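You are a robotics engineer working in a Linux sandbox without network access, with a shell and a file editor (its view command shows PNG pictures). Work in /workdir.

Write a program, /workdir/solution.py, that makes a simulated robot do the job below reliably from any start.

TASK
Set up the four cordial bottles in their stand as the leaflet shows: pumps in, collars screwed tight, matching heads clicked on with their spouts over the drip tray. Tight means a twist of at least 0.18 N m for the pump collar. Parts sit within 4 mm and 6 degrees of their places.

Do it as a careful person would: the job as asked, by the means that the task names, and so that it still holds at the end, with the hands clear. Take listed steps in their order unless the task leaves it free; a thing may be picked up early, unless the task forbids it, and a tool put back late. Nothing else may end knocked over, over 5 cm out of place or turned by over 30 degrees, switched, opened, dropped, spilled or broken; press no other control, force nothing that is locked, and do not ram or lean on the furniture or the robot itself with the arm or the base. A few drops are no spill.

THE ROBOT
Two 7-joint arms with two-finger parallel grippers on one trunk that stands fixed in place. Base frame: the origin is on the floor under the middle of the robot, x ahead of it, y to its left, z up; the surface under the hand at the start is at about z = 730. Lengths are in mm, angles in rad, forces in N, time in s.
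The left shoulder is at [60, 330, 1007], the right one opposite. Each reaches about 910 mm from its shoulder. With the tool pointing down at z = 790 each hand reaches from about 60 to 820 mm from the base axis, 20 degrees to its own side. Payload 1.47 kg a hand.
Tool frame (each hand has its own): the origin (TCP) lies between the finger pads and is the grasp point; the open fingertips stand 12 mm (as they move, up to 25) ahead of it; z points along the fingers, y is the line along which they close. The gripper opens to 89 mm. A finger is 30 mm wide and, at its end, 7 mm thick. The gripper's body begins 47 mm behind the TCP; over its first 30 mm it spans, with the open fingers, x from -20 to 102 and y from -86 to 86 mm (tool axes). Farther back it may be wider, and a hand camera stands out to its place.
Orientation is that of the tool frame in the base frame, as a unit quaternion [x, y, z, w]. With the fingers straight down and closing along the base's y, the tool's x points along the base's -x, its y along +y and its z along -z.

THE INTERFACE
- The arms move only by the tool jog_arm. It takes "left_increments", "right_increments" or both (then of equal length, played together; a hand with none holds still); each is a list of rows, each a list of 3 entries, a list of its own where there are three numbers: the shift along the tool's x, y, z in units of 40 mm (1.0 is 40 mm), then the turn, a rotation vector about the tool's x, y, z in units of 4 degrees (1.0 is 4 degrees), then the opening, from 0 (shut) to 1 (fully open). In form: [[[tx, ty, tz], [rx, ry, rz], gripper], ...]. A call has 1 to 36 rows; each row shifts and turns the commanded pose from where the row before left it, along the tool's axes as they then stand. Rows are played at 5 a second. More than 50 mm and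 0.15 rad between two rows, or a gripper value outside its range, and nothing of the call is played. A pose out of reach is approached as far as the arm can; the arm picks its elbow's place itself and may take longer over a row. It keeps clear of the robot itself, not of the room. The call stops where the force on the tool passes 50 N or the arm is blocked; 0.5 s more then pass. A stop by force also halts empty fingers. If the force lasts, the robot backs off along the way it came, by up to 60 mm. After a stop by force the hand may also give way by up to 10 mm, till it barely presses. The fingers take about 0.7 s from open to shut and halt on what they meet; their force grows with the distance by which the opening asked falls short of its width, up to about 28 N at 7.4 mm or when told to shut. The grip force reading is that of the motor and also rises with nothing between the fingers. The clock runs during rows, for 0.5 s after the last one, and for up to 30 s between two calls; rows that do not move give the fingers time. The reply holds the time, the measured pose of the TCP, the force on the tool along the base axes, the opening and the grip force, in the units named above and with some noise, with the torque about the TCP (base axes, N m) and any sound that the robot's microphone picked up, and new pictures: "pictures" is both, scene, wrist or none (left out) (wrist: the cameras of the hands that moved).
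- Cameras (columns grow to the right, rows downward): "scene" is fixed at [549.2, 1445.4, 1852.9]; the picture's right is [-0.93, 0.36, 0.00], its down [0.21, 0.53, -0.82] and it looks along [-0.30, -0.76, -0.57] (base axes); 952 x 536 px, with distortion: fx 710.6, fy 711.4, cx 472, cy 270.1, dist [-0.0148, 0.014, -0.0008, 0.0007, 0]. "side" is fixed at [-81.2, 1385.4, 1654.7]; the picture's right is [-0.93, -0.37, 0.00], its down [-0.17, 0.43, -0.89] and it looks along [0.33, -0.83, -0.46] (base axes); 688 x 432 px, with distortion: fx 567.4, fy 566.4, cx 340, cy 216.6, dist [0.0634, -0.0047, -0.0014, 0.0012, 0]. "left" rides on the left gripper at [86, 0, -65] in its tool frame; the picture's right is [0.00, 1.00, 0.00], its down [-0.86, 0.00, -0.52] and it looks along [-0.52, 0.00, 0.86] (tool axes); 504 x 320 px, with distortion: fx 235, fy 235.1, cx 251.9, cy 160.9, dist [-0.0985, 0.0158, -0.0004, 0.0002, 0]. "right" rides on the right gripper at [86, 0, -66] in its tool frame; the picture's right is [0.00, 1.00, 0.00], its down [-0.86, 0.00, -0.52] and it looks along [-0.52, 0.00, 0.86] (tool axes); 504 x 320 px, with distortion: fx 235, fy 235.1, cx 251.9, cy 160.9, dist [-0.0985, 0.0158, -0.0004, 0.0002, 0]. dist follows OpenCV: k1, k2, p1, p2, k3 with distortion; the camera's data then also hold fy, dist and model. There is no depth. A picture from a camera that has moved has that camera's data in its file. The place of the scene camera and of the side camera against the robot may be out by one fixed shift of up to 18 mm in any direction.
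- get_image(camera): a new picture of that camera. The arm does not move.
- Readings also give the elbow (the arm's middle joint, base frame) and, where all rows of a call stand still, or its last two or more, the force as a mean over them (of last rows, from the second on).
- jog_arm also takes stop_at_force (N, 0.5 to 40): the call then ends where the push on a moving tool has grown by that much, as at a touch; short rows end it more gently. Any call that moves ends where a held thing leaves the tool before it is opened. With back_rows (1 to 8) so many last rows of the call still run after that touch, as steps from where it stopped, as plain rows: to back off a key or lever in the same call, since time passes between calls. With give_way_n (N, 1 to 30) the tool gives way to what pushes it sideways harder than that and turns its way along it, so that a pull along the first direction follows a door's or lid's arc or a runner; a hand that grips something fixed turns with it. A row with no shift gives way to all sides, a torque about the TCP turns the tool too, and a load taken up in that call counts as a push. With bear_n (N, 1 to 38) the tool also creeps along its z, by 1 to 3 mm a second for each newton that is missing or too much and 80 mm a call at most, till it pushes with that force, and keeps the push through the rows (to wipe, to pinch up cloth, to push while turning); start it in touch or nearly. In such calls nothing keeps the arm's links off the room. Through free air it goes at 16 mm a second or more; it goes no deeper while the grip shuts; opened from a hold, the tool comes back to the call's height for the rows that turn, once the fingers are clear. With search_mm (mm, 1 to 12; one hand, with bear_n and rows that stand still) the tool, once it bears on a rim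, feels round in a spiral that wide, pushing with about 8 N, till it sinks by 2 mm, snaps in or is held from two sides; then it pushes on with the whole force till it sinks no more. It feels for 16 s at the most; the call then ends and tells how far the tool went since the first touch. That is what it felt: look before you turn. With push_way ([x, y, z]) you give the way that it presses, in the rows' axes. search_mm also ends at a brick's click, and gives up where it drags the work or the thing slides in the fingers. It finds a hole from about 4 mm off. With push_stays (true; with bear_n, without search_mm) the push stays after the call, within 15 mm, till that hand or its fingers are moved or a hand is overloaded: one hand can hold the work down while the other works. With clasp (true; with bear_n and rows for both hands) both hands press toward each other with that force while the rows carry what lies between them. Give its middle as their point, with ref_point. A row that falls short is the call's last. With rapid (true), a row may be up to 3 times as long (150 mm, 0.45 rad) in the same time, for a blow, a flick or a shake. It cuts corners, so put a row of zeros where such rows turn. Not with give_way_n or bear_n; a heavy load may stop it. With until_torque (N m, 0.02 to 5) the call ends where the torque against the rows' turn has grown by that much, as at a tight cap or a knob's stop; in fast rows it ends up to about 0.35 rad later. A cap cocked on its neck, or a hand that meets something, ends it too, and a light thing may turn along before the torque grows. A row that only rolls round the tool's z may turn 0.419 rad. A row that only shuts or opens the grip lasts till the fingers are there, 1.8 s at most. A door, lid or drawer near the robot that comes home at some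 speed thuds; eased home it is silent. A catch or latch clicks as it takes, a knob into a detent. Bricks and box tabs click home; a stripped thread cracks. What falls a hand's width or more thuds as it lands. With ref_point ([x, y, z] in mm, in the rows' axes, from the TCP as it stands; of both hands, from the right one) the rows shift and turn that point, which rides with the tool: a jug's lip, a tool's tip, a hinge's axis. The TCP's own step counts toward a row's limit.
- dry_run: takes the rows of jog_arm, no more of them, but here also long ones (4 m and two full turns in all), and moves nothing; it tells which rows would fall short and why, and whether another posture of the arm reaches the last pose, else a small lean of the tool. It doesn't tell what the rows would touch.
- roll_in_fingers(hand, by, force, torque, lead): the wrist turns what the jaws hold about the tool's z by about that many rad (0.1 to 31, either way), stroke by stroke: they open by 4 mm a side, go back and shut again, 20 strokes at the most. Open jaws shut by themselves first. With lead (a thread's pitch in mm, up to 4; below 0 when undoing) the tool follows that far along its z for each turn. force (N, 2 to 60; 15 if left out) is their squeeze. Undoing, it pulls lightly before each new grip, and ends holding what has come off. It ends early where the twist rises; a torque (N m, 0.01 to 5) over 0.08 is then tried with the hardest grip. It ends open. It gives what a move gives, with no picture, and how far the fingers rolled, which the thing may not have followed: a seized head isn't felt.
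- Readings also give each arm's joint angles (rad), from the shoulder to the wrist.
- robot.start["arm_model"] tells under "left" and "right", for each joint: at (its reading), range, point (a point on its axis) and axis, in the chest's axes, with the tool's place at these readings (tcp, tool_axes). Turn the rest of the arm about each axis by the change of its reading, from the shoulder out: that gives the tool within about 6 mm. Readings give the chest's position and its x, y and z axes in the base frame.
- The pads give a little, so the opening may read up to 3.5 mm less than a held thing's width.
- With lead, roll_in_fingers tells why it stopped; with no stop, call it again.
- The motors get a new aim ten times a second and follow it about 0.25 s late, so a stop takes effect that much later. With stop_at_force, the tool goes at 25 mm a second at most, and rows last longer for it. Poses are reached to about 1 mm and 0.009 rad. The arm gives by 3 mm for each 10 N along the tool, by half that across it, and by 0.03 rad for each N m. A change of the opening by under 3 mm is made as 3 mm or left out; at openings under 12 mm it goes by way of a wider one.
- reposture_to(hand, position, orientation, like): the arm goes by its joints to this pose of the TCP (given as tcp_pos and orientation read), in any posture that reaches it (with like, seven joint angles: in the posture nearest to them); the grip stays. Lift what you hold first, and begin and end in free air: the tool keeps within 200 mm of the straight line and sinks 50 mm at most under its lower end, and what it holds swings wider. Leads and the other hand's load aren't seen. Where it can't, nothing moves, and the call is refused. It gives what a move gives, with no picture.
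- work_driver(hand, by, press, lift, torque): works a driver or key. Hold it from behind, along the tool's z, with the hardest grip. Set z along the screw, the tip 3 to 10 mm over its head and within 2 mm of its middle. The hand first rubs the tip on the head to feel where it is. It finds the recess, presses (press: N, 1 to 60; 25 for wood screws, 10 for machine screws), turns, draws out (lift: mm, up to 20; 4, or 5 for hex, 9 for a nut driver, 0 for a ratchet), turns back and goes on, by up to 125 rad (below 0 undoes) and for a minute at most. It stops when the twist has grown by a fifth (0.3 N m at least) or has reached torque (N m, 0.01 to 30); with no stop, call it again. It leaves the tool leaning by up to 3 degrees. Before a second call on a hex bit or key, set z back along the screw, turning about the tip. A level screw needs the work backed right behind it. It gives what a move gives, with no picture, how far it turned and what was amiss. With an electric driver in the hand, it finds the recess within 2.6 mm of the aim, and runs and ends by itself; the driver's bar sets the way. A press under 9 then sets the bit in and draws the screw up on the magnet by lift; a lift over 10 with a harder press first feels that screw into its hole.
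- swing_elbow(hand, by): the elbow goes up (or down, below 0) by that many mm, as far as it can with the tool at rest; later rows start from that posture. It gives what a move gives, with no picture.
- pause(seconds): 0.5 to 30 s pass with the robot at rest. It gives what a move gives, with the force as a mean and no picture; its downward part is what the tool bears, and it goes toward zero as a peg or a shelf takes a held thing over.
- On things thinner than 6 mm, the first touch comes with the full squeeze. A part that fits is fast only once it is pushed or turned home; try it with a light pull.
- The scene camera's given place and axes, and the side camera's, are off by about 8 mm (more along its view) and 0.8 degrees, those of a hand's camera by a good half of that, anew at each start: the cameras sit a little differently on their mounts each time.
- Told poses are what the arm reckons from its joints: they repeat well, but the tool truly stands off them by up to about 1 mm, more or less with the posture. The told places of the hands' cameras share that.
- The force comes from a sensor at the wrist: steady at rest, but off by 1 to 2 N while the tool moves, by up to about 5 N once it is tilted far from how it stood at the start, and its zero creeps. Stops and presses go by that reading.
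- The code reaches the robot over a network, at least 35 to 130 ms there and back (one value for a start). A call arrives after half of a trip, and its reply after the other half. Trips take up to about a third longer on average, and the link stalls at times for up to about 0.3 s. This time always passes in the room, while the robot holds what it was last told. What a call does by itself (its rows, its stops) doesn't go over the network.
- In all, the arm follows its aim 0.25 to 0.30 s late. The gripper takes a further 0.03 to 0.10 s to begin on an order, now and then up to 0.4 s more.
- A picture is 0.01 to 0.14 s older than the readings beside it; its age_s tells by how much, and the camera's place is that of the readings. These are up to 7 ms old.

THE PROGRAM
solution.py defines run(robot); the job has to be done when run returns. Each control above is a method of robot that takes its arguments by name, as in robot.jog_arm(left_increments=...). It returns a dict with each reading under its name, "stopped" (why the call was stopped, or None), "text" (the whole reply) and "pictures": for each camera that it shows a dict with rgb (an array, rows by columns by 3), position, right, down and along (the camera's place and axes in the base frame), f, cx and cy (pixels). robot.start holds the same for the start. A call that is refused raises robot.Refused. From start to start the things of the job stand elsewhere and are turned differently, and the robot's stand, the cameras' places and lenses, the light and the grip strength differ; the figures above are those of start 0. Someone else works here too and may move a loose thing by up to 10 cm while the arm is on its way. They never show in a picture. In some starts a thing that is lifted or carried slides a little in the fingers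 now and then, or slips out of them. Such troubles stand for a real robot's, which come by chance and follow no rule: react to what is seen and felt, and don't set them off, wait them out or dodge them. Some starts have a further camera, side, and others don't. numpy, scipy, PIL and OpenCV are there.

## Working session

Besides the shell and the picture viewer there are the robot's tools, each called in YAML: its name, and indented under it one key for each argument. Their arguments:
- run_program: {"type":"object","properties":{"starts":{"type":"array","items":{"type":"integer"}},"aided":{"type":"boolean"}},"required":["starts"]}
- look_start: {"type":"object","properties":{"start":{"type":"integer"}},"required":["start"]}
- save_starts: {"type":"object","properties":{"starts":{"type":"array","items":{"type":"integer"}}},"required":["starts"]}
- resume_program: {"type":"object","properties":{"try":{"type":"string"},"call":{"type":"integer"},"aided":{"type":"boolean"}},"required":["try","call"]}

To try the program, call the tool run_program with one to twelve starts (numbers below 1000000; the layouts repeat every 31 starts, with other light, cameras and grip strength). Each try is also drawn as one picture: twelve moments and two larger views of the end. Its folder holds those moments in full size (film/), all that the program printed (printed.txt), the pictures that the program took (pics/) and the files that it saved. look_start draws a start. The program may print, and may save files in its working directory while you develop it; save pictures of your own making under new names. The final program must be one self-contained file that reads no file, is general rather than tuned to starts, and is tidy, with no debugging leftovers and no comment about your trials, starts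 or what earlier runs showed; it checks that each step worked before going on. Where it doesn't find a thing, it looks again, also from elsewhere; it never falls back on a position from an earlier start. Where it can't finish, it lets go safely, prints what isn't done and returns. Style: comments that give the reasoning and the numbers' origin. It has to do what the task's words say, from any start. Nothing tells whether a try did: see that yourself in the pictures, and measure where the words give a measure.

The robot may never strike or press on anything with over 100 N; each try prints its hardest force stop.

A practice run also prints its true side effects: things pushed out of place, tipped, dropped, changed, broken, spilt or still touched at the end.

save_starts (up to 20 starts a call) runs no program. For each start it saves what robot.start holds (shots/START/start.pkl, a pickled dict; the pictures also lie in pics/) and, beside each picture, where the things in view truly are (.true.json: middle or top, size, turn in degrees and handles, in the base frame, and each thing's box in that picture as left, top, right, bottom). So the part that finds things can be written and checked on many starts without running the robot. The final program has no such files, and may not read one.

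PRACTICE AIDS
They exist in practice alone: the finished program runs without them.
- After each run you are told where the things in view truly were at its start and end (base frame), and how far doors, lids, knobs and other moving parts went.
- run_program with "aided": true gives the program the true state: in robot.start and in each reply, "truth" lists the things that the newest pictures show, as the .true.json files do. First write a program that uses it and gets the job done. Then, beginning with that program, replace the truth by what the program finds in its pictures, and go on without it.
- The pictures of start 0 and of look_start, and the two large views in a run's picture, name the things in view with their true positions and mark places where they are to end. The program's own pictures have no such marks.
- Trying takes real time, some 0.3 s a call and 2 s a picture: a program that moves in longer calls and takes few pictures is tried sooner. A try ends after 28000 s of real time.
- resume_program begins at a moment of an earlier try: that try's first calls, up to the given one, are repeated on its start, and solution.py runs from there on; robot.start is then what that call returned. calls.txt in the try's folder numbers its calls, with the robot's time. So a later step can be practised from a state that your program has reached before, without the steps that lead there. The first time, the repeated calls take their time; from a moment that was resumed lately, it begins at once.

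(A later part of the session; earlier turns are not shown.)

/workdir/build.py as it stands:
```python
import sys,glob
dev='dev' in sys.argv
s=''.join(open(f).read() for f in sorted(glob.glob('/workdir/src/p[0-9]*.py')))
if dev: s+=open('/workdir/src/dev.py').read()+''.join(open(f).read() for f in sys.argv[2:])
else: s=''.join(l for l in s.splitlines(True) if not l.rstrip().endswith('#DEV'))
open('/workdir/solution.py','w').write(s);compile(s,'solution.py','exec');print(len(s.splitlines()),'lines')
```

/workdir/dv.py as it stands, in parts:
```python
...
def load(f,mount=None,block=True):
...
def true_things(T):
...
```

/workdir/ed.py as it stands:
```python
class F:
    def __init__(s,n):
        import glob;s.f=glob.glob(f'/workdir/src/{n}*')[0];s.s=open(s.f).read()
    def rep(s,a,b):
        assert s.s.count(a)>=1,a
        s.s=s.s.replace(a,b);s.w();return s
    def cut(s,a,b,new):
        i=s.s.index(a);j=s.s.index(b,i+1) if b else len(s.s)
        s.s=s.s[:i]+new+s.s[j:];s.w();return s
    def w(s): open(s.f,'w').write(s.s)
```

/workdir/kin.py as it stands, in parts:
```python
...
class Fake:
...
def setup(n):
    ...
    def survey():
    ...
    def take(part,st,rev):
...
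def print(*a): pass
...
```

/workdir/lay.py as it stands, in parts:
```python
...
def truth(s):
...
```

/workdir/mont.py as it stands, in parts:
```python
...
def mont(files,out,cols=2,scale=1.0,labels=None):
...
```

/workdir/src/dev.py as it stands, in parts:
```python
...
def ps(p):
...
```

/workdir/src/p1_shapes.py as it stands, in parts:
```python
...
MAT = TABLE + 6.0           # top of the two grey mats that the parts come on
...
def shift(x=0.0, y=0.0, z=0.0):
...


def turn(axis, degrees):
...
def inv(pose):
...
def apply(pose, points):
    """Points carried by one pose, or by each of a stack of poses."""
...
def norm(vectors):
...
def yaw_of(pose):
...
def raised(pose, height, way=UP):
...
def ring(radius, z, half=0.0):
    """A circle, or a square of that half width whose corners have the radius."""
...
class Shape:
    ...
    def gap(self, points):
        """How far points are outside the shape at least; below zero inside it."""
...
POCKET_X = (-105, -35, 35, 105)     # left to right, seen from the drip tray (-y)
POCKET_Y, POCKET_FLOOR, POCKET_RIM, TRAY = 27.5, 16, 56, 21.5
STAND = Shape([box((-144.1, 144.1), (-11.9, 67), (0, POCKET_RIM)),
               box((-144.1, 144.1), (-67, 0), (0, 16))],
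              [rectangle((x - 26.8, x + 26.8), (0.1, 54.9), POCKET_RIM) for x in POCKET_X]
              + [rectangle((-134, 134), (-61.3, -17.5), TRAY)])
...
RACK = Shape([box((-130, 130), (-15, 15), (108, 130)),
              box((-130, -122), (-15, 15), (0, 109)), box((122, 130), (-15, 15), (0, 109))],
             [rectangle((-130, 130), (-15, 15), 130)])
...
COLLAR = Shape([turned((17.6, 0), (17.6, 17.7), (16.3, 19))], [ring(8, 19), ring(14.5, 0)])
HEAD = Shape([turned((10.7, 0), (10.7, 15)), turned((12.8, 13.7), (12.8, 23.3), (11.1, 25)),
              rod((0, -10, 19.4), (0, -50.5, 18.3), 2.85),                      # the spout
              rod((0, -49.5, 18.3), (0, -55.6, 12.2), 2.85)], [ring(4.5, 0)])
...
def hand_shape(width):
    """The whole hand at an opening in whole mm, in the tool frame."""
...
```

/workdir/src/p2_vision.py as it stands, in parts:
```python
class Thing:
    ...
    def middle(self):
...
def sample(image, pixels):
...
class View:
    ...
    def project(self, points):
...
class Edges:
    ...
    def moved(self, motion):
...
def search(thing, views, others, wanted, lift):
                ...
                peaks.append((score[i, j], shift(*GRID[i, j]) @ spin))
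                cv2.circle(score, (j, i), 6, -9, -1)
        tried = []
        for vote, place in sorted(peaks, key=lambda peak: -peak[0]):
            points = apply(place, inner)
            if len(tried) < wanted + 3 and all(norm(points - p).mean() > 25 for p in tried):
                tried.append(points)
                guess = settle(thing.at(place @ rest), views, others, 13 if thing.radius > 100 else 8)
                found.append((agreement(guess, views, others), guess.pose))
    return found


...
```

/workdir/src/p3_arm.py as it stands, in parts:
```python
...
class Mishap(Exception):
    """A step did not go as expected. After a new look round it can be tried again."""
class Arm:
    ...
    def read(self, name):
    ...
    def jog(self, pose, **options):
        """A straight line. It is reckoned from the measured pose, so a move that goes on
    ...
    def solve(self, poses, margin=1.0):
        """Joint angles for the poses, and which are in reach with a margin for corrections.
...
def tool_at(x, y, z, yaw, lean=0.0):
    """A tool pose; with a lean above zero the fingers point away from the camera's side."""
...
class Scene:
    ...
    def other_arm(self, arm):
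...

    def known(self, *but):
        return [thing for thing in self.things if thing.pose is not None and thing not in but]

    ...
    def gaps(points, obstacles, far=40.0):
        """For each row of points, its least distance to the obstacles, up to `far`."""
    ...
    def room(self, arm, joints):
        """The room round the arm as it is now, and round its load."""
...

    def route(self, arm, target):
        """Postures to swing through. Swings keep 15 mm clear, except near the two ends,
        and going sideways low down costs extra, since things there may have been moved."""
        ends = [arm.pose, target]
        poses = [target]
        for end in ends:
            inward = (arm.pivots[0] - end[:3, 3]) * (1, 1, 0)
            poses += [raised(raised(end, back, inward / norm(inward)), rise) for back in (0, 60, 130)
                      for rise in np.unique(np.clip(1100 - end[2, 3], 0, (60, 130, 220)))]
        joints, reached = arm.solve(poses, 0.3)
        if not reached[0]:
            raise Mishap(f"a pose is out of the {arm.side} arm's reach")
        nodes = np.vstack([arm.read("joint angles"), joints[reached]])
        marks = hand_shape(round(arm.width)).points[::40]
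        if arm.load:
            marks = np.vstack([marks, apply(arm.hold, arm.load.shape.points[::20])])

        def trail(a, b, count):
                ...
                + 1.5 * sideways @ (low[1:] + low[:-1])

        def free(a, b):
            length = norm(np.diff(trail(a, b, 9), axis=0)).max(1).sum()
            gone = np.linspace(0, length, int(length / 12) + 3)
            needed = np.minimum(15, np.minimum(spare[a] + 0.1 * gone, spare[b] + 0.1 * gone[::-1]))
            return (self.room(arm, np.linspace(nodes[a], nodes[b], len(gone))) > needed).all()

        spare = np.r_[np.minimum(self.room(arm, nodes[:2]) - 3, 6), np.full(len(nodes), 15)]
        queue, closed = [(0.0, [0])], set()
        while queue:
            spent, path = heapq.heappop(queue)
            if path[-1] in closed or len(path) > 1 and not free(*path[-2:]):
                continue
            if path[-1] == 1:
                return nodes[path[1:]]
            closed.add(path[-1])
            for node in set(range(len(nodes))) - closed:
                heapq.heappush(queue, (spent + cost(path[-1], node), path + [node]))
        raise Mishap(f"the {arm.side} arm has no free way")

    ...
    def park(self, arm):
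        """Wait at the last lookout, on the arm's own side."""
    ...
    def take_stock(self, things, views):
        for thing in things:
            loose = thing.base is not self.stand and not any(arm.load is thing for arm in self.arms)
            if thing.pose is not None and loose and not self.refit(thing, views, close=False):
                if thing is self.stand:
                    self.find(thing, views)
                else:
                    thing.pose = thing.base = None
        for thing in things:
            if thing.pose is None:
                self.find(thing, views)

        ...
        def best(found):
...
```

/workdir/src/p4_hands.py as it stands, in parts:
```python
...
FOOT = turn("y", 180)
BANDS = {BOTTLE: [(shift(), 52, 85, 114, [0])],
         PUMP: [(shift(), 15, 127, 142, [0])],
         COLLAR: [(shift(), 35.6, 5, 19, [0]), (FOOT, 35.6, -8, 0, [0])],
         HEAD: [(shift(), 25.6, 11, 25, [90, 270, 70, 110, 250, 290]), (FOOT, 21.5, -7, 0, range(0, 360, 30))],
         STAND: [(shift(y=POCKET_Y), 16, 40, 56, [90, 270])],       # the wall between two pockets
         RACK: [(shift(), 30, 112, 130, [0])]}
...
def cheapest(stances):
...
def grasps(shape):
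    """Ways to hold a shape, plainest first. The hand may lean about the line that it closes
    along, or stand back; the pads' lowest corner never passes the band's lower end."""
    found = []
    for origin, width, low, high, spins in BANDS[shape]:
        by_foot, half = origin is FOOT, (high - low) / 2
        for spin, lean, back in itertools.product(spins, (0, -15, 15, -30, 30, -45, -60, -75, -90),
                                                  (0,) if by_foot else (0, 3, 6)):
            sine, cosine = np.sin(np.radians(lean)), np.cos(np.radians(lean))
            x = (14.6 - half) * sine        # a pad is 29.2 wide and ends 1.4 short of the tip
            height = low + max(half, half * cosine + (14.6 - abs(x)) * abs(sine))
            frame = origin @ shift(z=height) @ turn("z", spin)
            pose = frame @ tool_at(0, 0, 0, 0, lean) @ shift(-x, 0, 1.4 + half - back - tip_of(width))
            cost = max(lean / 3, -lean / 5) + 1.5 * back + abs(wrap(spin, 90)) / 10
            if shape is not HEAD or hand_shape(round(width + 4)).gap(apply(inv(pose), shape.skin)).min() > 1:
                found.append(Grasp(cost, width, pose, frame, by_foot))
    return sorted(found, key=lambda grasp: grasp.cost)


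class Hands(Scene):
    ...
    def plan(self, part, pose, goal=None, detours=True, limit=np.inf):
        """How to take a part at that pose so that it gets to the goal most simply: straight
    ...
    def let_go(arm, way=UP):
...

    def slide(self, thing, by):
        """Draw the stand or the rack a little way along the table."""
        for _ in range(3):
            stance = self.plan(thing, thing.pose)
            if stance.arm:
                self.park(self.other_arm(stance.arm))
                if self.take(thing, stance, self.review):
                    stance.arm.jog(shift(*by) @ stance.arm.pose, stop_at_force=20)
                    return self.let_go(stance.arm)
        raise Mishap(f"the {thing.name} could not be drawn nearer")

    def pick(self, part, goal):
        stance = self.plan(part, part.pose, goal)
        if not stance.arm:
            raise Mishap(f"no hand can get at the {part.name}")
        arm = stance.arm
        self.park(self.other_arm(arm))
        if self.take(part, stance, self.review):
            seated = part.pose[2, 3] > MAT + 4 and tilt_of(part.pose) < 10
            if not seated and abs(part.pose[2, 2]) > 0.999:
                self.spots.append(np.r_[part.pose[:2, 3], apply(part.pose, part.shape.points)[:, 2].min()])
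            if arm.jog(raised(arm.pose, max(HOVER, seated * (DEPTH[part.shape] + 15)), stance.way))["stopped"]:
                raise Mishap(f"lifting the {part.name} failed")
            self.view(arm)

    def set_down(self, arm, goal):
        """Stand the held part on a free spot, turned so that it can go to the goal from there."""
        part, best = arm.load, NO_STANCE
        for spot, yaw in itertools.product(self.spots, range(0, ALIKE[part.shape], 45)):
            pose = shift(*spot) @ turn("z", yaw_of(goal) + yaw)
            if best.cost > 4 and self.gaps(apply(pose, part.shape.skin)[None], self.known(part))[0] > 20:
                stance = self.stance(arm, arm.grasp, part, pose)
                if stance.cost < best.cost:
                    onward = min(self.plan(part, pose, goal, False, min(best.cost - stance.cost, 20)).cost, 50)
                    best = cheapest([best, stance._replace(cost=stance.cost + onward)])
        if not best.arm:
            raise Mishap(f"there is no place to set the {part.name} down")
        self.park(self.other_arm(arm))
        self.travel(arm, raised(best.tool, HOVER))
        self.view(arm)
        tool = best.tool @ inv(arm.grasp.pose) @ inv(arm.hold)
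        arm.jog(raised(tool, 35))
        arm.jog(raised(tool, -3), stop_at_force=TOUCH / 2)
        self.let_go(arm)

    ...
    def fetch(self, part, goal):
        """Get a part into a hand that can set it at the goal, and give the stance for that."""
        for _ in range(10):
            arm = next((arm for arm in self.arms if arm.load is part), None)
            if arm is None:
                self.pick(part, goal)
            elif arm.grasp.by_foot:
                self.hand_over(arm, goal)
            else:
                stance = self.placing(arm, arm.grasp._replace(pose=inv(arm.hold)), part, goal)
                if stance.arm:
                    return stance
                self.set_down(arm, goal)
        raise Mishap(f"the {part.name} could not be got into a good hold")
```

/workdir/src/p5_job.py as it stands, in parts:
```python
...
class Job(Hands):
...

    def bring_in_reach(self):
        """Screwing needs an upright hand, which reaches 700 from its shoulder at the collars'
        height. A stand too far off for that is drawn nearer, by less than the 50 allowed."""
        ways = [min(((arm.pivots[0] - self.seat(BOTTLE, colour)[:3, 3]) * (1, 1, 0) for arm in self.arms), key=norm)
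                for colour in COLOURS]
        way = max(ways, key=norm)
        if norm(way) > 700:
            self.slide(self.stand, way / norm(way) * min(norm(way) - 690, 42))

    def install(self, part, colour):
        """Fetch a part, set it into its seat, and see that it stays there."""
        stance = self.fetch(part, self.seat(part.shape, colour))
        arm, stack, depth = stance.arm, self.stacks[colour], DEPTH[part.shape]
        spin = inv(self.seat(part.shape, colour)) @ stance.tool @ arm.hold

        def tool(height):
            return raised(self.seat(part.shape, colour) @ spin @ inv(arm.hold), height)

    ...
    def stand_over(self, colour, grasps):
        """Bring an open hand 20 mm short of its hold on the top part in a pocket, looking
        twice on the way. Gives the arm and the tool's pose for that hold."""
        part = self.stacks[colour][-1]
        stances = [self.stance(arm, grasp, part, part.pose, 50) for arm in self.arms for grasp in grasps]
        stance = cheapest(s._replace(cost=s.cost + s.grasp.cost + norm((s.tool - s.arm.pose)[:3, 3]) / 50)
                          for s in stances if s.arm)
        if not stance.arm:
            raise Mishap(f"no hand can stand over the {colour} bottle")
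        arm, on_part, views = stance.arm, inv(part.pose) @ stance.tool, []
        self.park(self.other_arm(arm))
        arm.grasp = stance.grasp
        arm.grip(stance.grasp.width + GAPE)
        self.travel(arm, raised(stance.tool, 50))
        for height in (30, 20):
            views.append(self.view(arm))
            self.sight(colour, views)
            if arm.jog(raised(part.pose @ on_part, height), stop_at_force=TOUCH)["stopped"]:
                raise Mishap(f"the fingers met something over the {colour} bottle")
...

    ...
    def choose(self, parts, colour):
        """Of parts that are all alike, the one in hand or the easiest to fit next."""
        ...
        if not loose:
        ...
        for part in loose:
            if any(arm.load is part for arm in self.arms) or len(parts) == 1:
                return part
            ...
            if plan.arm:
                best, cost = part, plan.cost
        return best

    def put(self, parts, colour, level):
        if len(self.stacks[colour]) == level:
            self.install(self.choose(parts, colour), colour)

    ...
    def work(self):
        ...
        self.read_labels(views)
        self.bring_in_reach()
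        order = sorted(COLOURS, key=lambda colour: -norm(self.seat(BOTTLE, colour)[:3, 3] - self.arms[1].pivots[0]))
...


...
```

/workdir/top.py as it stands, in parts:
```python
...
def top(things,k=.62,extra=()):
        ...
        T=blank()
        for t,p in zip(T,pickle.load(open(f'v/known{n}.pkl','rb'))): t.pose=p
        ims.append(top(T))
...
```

View /workdir/v/a.png

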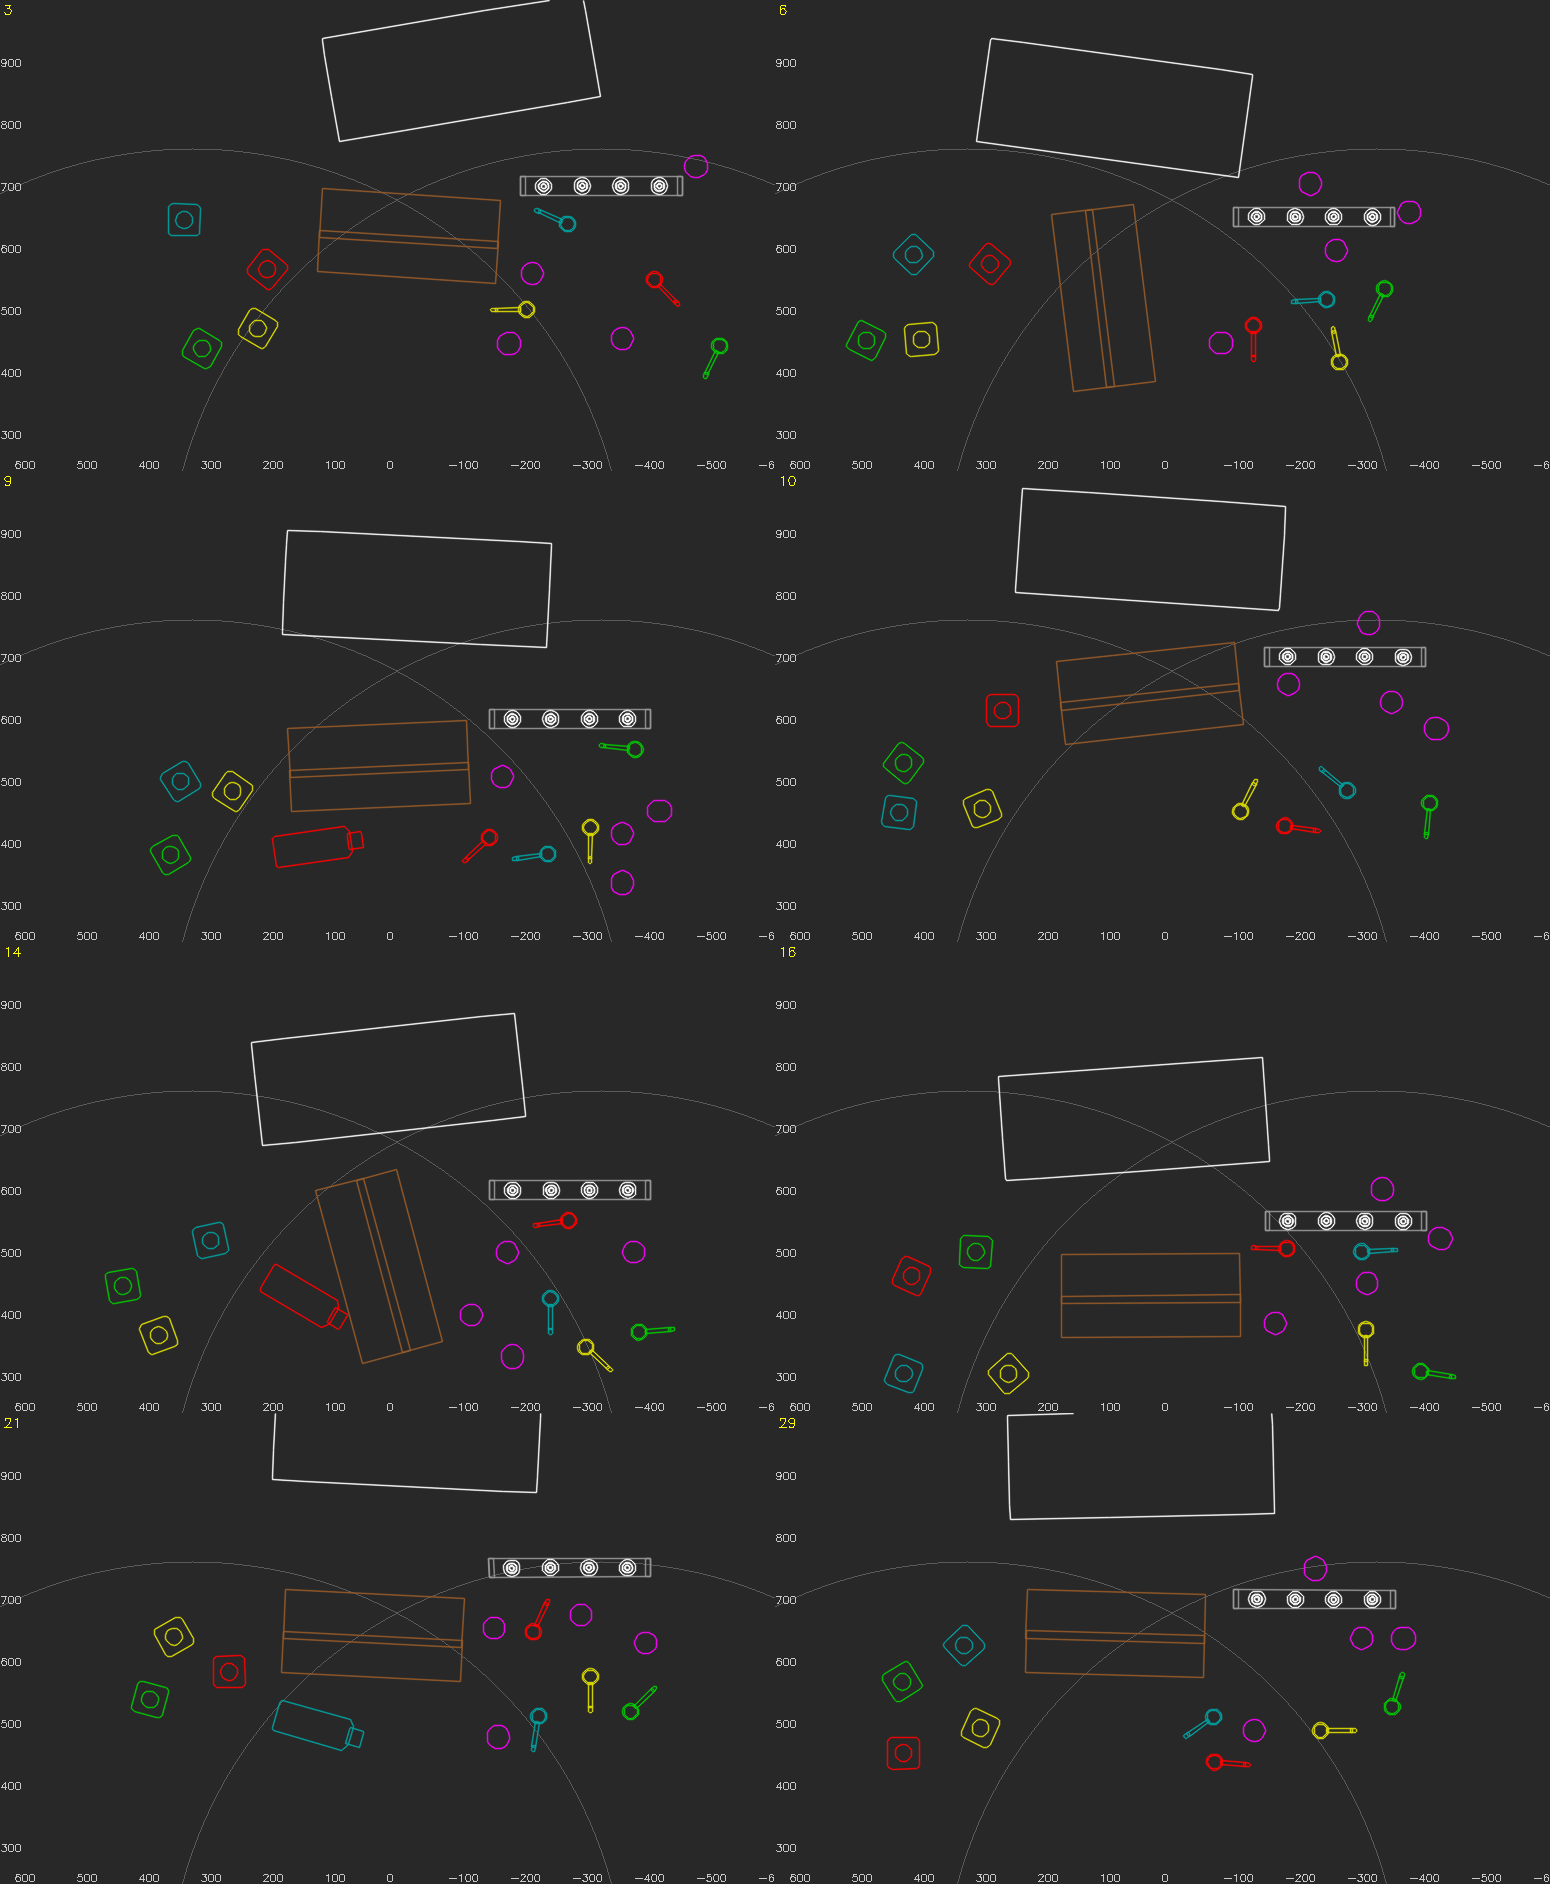

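```bash
cd /workdir && cat > t10.py <<'E'
exec(open('kin.py').read().split("if __name__=='__main__':\n  for")[0]);print=print_;OUT=[]
J,R=setup(17);a=J.arms[1]
for z in (764,830,900,930,945,960,1000):
    rs=np.arange(640,760,2);print(z,[rs[a.solve([tool_at(60+r,-330,z,90) for r in rs],m)[1]].max() for m in (0.05,.3,1)])
for n in range(31):
    T=truth(n);S=true_things(T)[0]
    d=[min(norm((apply(S.pose,np.array([(x,27.5,0)]))[0]-(60,sy,730))) for sy in (330,-330)) for x in POCKET_X]
    px=np.mean([t['centre'][0] for t in T if t['name']=='pump'])
    print(n,np.round(d),ps(S.pose),[(round(t['centre'][0]-px),t['centre'],t['tilt']) for t in T if t['name'] in('pump collar','pump head') and t['centre'][0]>px-20])
E
python3 t10.py; python3 top.py 17 22 26 28
```

```text
764 [724, 722, 716]
830 [720, 718, 712]
900 [708, 706, 700]
930 [702, 698, 694]
945 [696, 694, 688]
960 [692, 690, 684]
1000 [678, 676, 670]
0 [464. 512. 558. 609.] (488.0 -45.0 730.0 y-13.0 t0.0) [(48, [628.0, -334.0, 744.0], 15)]
1 [523. 572. 619. 671.] (563.0 -51.0 730.0 y-16.0 t0.0) []
2 [629. 568. 508. 452.] (529.0 97.0 730.0 y-177.0 t0.0) []
3 [644. 669. 646. 615.] (620.0 -19.0 730.0 y-94.0 t0.0) [(32, [732.0, -483.0, 743.0], 11)]
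4 [564. 583. 610. 644.] (597.0 137.0 730.0 y-86.0 t0.0) []
5 [616. 626. 644. 669.] (633.0 128.0 730.0 y-94.0 t0.0) []
6 [615. 555. 497. 444.] (521.0 111.0 730.0 y-173.0 t0.0) [(53, [703.0, -223.0, 743.0], 11), (7, [657.0, -383.0, 743.0], 11)]
7 [647. 578. 509. 440.] (586.0 208.0 730.0 y173.0 t0.0) []
8 [509. 525. 549. 556.] (508.0 86.0 730.0 y-97.0 t0.0) []
9 [524. 557. 590. 558.] (524.0 28.0 730.0 y-87.0 t0.0) []
10 [627. 658. 695. 674.] (642.0 35.0 730.0 y-84.0 t0.0) [(55, [755.0, -318.0, 743.0], 11)]
11 [489. 507. 534. 568.] (512.0 130.0 730.0 y-90.0 t0.0) []
12 [542. 476. 412. 350.] (440.0 121.0 730.0 y171.0 t0.0) []
13 [456. 478. 509. 547.] (481.0 126.0 730.0 y-88.0 t0.0) [(54, [654.0, -150.0, 743.0], 11)]
14 [433. 472. 518. 569.] (478.0 28.0 730.0 y15.0 t0.0) []
15 [630. 562. 495. 429.] (527.0 99.0 730.0 y168.0 t0.0) []
16 [441. 476. 516. 474.] (430.0 34.0 730.0 y-90.0 t0.0) [(51, [601.0, -338.0, 743.0], 12)]
17 [739. 678. 618. 561.] (640.0 75.0 730.0 y-174.0 t0.0) []
18 [519. 551. 583. 548.] (516.0 30.0 730.0 y-89.0 t0.0) []
19 [459. 487. 523. 533.] (469.0 78.0 730.0 y-89.0 t0.0) []
20 [514. 543. 567. 529.] (502.0 26.0 730.0 y-92.0 t0.0) []
21 [642. 663. 690. 657.] (641.0 38.0 730.0 y-93.0 t0.0) []
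22 [653. 593. 535. 481.] (567.0 121.0 730.0 y-170.0 t0.0) []
23 [529. 551. 580. 615.] (561.0 130.0 730.0 y-86.0 t0.0) []
24 [568. 514. 463. 418.] (438.0 52.0 730.0 y-175.0 t0.0) []
25 [584. 599. 622. 627.] (589.0 83.0 730.0 y-95.0 t0.0) []
26 [422. 443. 473. 512.] (441.0 125.0 730.0 y-91.0 t0.0) []
27 [486. 517. 555. 516.] (479.0 34.0 730.0 y-90.0 t0.0) []
28 [416. 445. 483. 528.] (422.0 5.0 730.0 y17.0 t0.0) [(50, [600.0, -373.0, 743.0], 13)]
29 [629. 646. 671. 687.] (645.0 91.0 730.0 y-91.0 t0.0) [(49, [749.0, -231.0, 743.0], 13)]
30 [432. 488. 535. 586.] (459.0 -22.0 730.0 y9.0 t0.0) []
```

View /workdir/v/a.png

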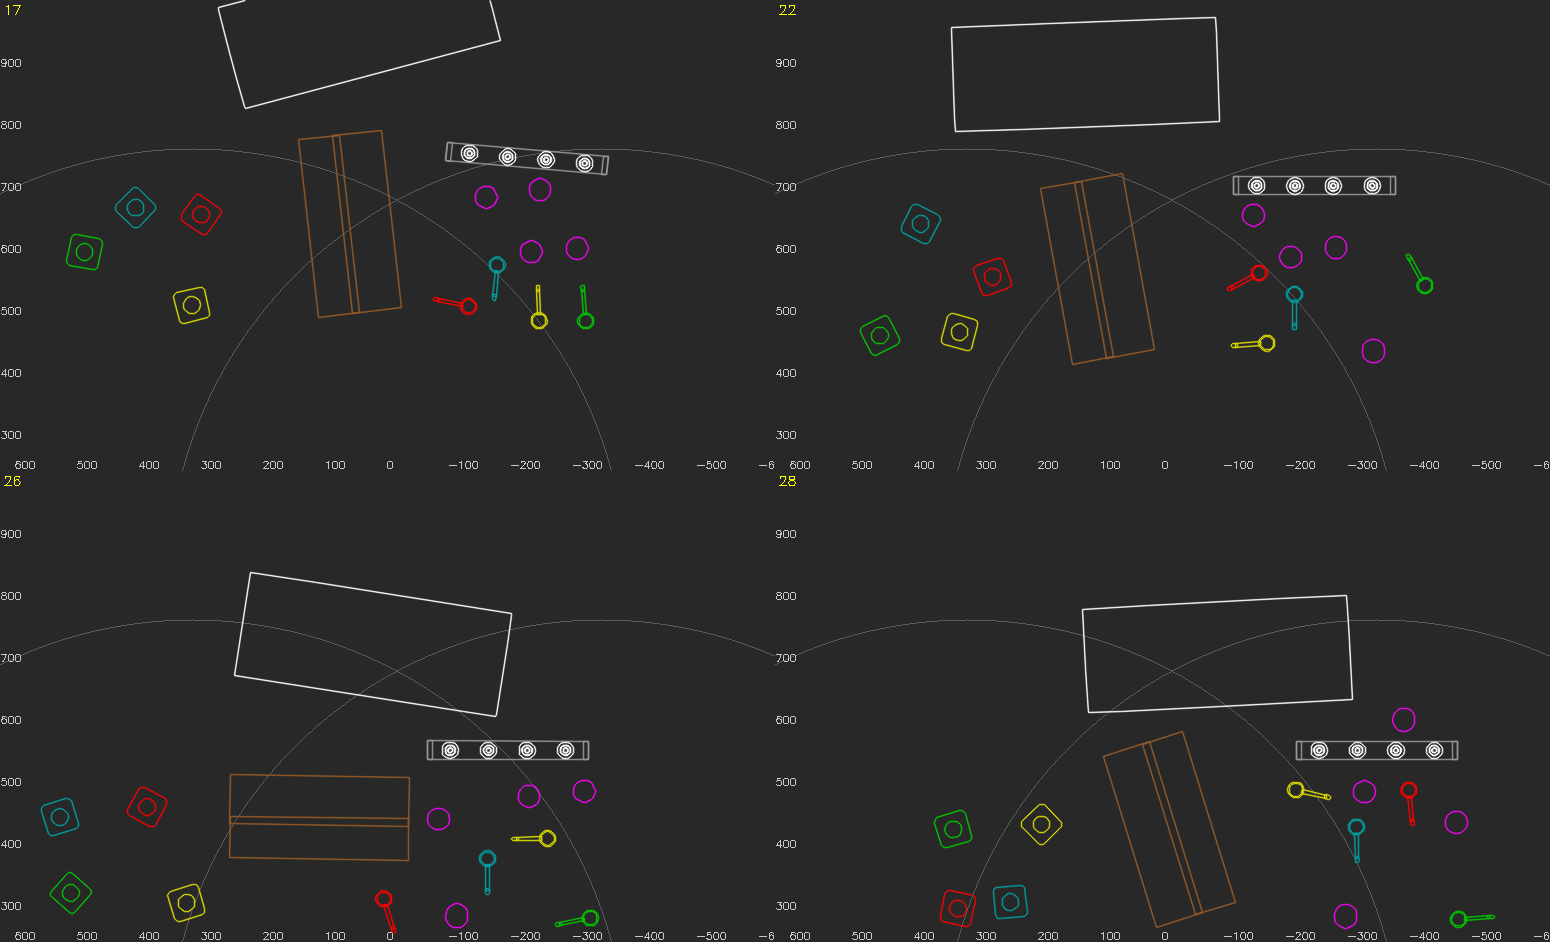

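```bash
cd /workdir && cat > t11.py <<'E'
from ld import *
ims=[]
for n in (3,6,10,29):
    vs,T=survey(n);K=pickle.load(open(f'v/known{n}.pkl','rb'));c=K[1][:3,3]
    X,Y=np.meshgrid(np.arange(120,-380,-1.),np.arange(280,-280,-1.),indexing='ij');P=np.dstack([X+c[0],Y+c[1],0*X+734])
    S=[]
    for v in vs:
        px=v.project(P);im=sample(v.rgb*v.gain.astype('f'),px);im[sample(v.clear,px)==0]=np.nan;S.append(im)
    im=np.uint8(255*np.clip(np.nan_to_num(np.nanmedian(S,0)),0,1))[:,:,::-1].copy()
    for x in range(100,-380,-50): cv2.putText(im,str(x),(0,120-x+4),0,.35,(0,0,255));cv2.line(im,(30,120-x),(40,120-x),(0,0,255))
    for y in range(250,-280,-50): cv2.putText(im,str(y),(280-y-10,495),0,.35,(0,0,255))
    ims.append(im);print(n,c.round(),[(t.name[5:6],(t.middle-c*[1,1,0]).round().tolist()) for t in T if t.shape in(HEAD,COLLAR) and t.middle[0]<c[0]-200])
mont(ims,'v/a.png',2,1.3)
E
python3 t11.py 2>&1 | grep -v -i "warn\|nanmedian"
```

```text
3 [ 700. -330.  736.] [('c', [-246.0, -33.0, 746.0]), ('h', [-278.0, -181.0, 742.0]), ('c', [-254.0, 150.0, 743.0])]
6 [ 650. -230.  736.] [('c', [-203.0, 151.0, 743.0])]
10 [ 700. -280.  736.] [('h', [-201.0, 15.0, 748.0]), ('h', [-258.0, -133.0, 748.0]), ('h', [-275.0, 76.0, 742.0])]
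29 [ 699. -230.  736.] [('c', [-211.0, 97.0, 746.0]), ('h', [-202.0, 182.0, 742.0]), ('h', [-264.0, 139.0, 742.0])]
```

View /workdir/v/a.png

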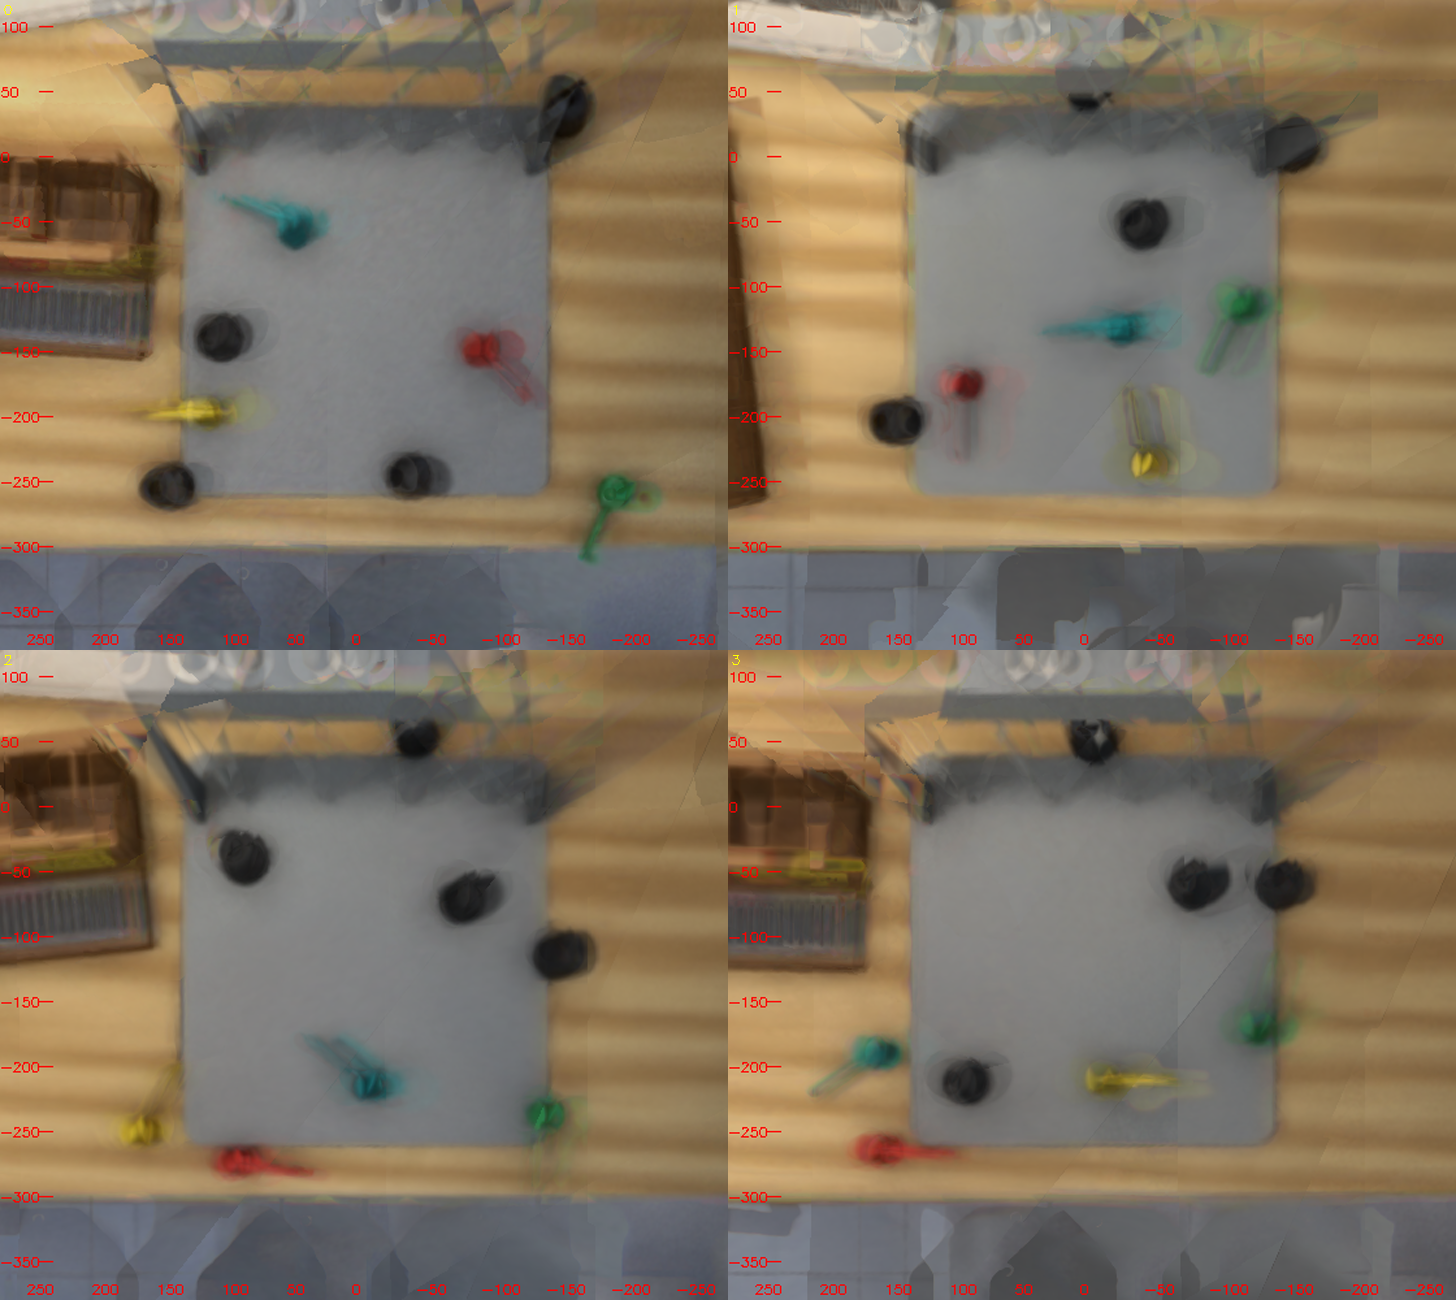

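```bash
cd /workdir
python3 - <<'E'
from ed import F
p=F('p3')
p.cut('    def route(','        joints, reached = arm.solve(poses, 0.3)','''    def route(self, arm, target, cramped=False):
        """Postures to swing through. Swings keep 15 mm clear, except near the two ends,
        and going sideways low down costs extra, since things there may have been moved."""
        poses = [target]
        for end in (arm.pose, target):
            inward = (arm.pivots[0] - end[:3, 3]) * (1, 1, 0)
            poses += [raised(raised(end, back, inward / norm(inward)), rise) for back in (0, 60, 130)
                      for rise in np.unique(np.clip(1100 - end[2, 3], 0, (60, 130, 220)))]
            if cramped:
                poses += [raised(end, far, -end[:3, 2]) for far in (30, 80)]
                poses += [shift(*aside) @ end for far, rise in ((30, 30), (70, 10), (70, 70))
                          for aside in ring(far, rise)[::4]]
''')
p.rep('''        spare = np.r_[np.minimum(self.room(arm, nodes[:2]) - 3, 6), np.full(len(nodes), 15)]
''','''        spare = np.r_[np.minimum(self.room(arm, nodes[:2]) - 3, 6), np.full(len(nodes), 7 if cramped else 15)]
''')
p.rep('''        raise Mishap(f"the {arm.side} arm has no free way")''','''        if cramped:
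            raise Mishap(f"the {arm.side} arm has no free way")
        return self.route(arm, target, True)''')
p=F('p4')
p.rep('[(shift(), 52, 85, 114, [0])]','[(shift(), 52, 85, 114, [0]), (shift(), 52, 62, 91, [0])]')
p.rep('[90, 270, 70, 110, 250, 290]','range(10, 360, 20)')
p.rep('for origin, width, low, high, spins in BANDS[shape]:','for rank, (origin, width, low, high, spins) in enumerate(BANDS[shape]):')
p.cut('            cost = max(lean / 3','                found.append','''            cost = max(lean / 3, -lean / 5) + 1.5 * back + 6 * rank + (shape is HEAD) * abs(spin % 180 - 90) / 5
            if shape in (STAND, RACK) or hand_shape(round(width + 4)).gap(apply(inv(pose), shape.skin)).min() > 1:
''')
p.cut('    def slide(','    def pick','''    def slide(self, thing, goal):
        """Draw the stand, or the rack with its mat, a little way along the table."""
        for _ in range(3):
            stance = cheapest(self.stance(arm, grasp, thing, thing.pose) for arm in self.arms
                              for grasp in grasps(thing.shape)[:4] if self.stance(arm, grasp, thing, goal).arm)
            if stance.arm:
                self.park(self.other_arm(stance.arm))
                if self.take(thing, stance, self.review):
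                    stance.arm.jog(goal @ inv(stance.arm.hold), stop_at_force=20)
                    self.let_go(stance.arm)
                    return self.survey()
        raise Mishap(f"the {thing.name} could not be drawn nearer")

''')
p=F('p5')
p.cut('    def bring_in_reach','    def install','''    def draw_stand_near(self):
        """Screwing needs an upright hand, which reaches 685 from its shoulder at the collars' height.
        A stand too far off is drawn nearer, by less than the 50 mm and 30 degrees allowed."""
        shoulders = np.array([arm.pivots[0, :2] for arm in self.arms])
        pockets = np.array([(x, POCKET_Y, 0) for x in POCKET_X])

        def beyond(pose):
            return norm(apply(pose, pockets)[:, None, :2] - shoulders).min(1).max() - 685

        if beyond(self.stand.pose) > 0:
            options = [(10 * max(beyond(pose) + 8, 0) + far + abs(spin), pose)
                       for far in (20, 30, 42) for spin in range(-20, 21, 10) for way in ring(far, 0)
                       for pose in [self.home[self.stand] @ shift(*way) @ turn("z", spin)]
                       if self.gaps(apply(pose, STAND.skin)[None], self.known(self.stand))[0] > 8]
            if options:
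                self.slide(self.stand, min(options, key=lambda option: option[0])[1])

    def draw_rack_near(self):
        """A hand has to lean over the rack to get behind it, which it can't far off. The rack's mat
        is then drawn 38 mm nearer. It is 280 wide and ends 260 before the rack, near the table's
        edge, so parts on the table there are moved first."""
        home = self.home.pop(self.rack)
        home = home @ turn("z", 180 * (home[0, 1] < 0))
        for part in self.known(self.stand, self.rack, self.leaflet):
            local = apply(inv(home) @ part.pose, part.shape.skin)
            if part.lowest < MAT - 3 and ((abs(local[:, 0]) < 145) & (local[:, 1] < -230) & (local[:, 2] < 6)).any():
                while not self.holder(part):
                    self.pick(part, None)
                self.set_down(self.holder(part), None)
        self.slide(self.rack, raised(self.rack.pose, -38, home[:3, 1]))

''')
p.rep('self.bring_in_reach()','self.home = {thing: thing.pose for thing in (self.stand, self.rack)}\n        self.draw_stand_near()')
p.rep('''                best, cost = part, plan.cost
        return best
''','''                best, cost = part, plan.cost
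        if cost == np.inf and self.rack in self.home and self.gaps(best.middle[None, None], [self.rack], 99)[0] < 99:
            self.draw_rack_near()
            return self.choose(parts, colour)
        return best
''')
p.rep('if any(arm.load is part for arm in self.arms) or len(parts) == 1:','if self.holder(part):')
p.rep('part.pose, 50) for arm','part.pose, 38) for arm').rep('raised(stance.tool, 50))\n        for height in (30, 20)','raised(stance.tool, 38))\n        for height in (26, 14)').rep('open hand 20 mm short','open hand 14 mm short')
F('p3').rep('''    def known(self''','''    def holder(self, thing):
        return next((arm for arm in self.arms if arm.load is thing), None)

    def known(self''').rep('not any(arm.load is thing for arm in self.arms)','not self.holder(thing)')
F('p4').rep('arm = next((arm for arm in self.arms if arm.load is part), None)','arm = self.holder(part)').rep('turn("z", yaw_of(goal) + yaw)','turn("z", yaw_of(self.stand.pose) + yaw)')
E
(timeout 560 python3 kin.py 3 6 9 10 > v/k1.txt 2>&1 & timeout 560 python3 kin.py 14 16 17 21 29 > v/k2.txt 2>&1; wait; cat v/k1.txt v/k2.txt)
```

```text
3 69s 333 tB:l0 gB:l0 rB:r3 yB:r0 P:r15 P:r11 P:r11 P:r9 C:l13 C:r13 C:r13 slide R:r0 C:r23 tH:r33 gH:r66 hand_over gH:l5 rH:r0 yH:r1
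6 52s 246 tB:l0 gB:l0 rB:l0 yB:l0 P:r11 P:r11 P:r9 P:r9 C:r13 C:r20 C:r21 MISHAP no hand can get at the collar MISHAP no hand can get at the collar MISHAP no hand can get at the collar MISHAP no hand can get at the collar
9 50s 307 tB:l0 gB:l0 rB:r22 yB:l0 P:r11 P:r9 P:r9 P:r9 C:r10 C:l10 C:r13 C:l14 tH:l0 gH:r19 rH:l0 yH:r0
10 51s 372 slide S:l0 tB:l0 gB:l1 rB:l0 yB:l4 P:r15 P:r15 P:r11 P:r11 C:r17 C:r13 C:r19 rH:l0 set_down slide R:r0 C:r18 tH:r7 gH:r3 rH:l4 yH:r1
14 61s 310 yB:l0 rB:l31 gB:l0 tB:l0 P:r11 P:r9 P:r9 P:r9 C:l10 C:r10 C:l14 C:r17 yH:l1 rH:r16 gH:r1 tH:r0
16 59s 303 tB:l4 gB:l0 rB:l0 yB:r0 P:r9 P:r9 P:r9 P:r9 C:l10 C:r11 C:r20 C:r21 tH:r19 gH:l7 rH:r18 yH:r0
17 55s 334 slide S:l0 tB:l0 gB:l0 rB:l0 yB:l0 P:r15 P:r11 P:r11 P:r11 C:l13 C:r13 C:r16 C:r20 tH:l4 gH:l8 rH:l0 yH:r0
21 58s 339 slide S:l0 tB:r16 gB:l0 rB:l0 yB:l4 P:r15 P:r15 P:r11 P:r11 C:l13 C:r13 C:l14 C:r16 tH:l3 gH:r7 rH:r19 yH:r0
29 49s 265 slide S:l0 tB:l0 gB:l0 rB:l0 yB:l0 P:l15 P:r15 P:r11 P:r11 C:l10 C:r19 C:r22 MISHAP no hand can get at the collar MISHAP no hand can get at the collar MISHAP no hand can get at the collar MISHAP no hand can get at the collar
```

```bash
cd /workdir && python3 - <<'E'
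from ed import F
F('p5').rep('''        if cost == np.inf and self.rack in self.home and self.gaps(best.middle[None, None], [self.rack], 99)[0] < 99:
''','''        if cost == np.inf and self.rack in self.home and self.rack.pose is not None \\
                and (abs(inv(self.rack.pose) @ best.pose)[:2, 3] < (200, 80)).all():
''')
E
(python3 kin.py 6 > v/k1.txt 2>&1 & python3 kin.py 29 > v/k2.txt 2>&1; wait; cat v/k1.txt v/k2.txt); python3 build.py dev
(for i in $(seq 1 40); do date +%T; free -m | sed -n 2p; ps aux --sort=-rss | grep -c solution; uptime; sleep 60; done > v/mon.txt 2>&1 &)
```

```text
6 49s 330 tB:l0 gB:l0 rB:l0 yB:l0 P:r11 P:r11 P:r9 P:r9 C:r13 C:r20 C:r21 slide R:r0 C:r15 tH:l5 gH:r5 rH:l1 yH:r0
29 56s 368 slide S:l0 tB:l0 gB:l0 rB:l0 yB:l0 P:l15 P:r15 P:r11 P:r11 C:l10 C:r19 C:r22 rH:l0 set_down slide R:r0 C:r13 tH:l0 gH:r15 rH:l0 yH:r4
1668 lines
```

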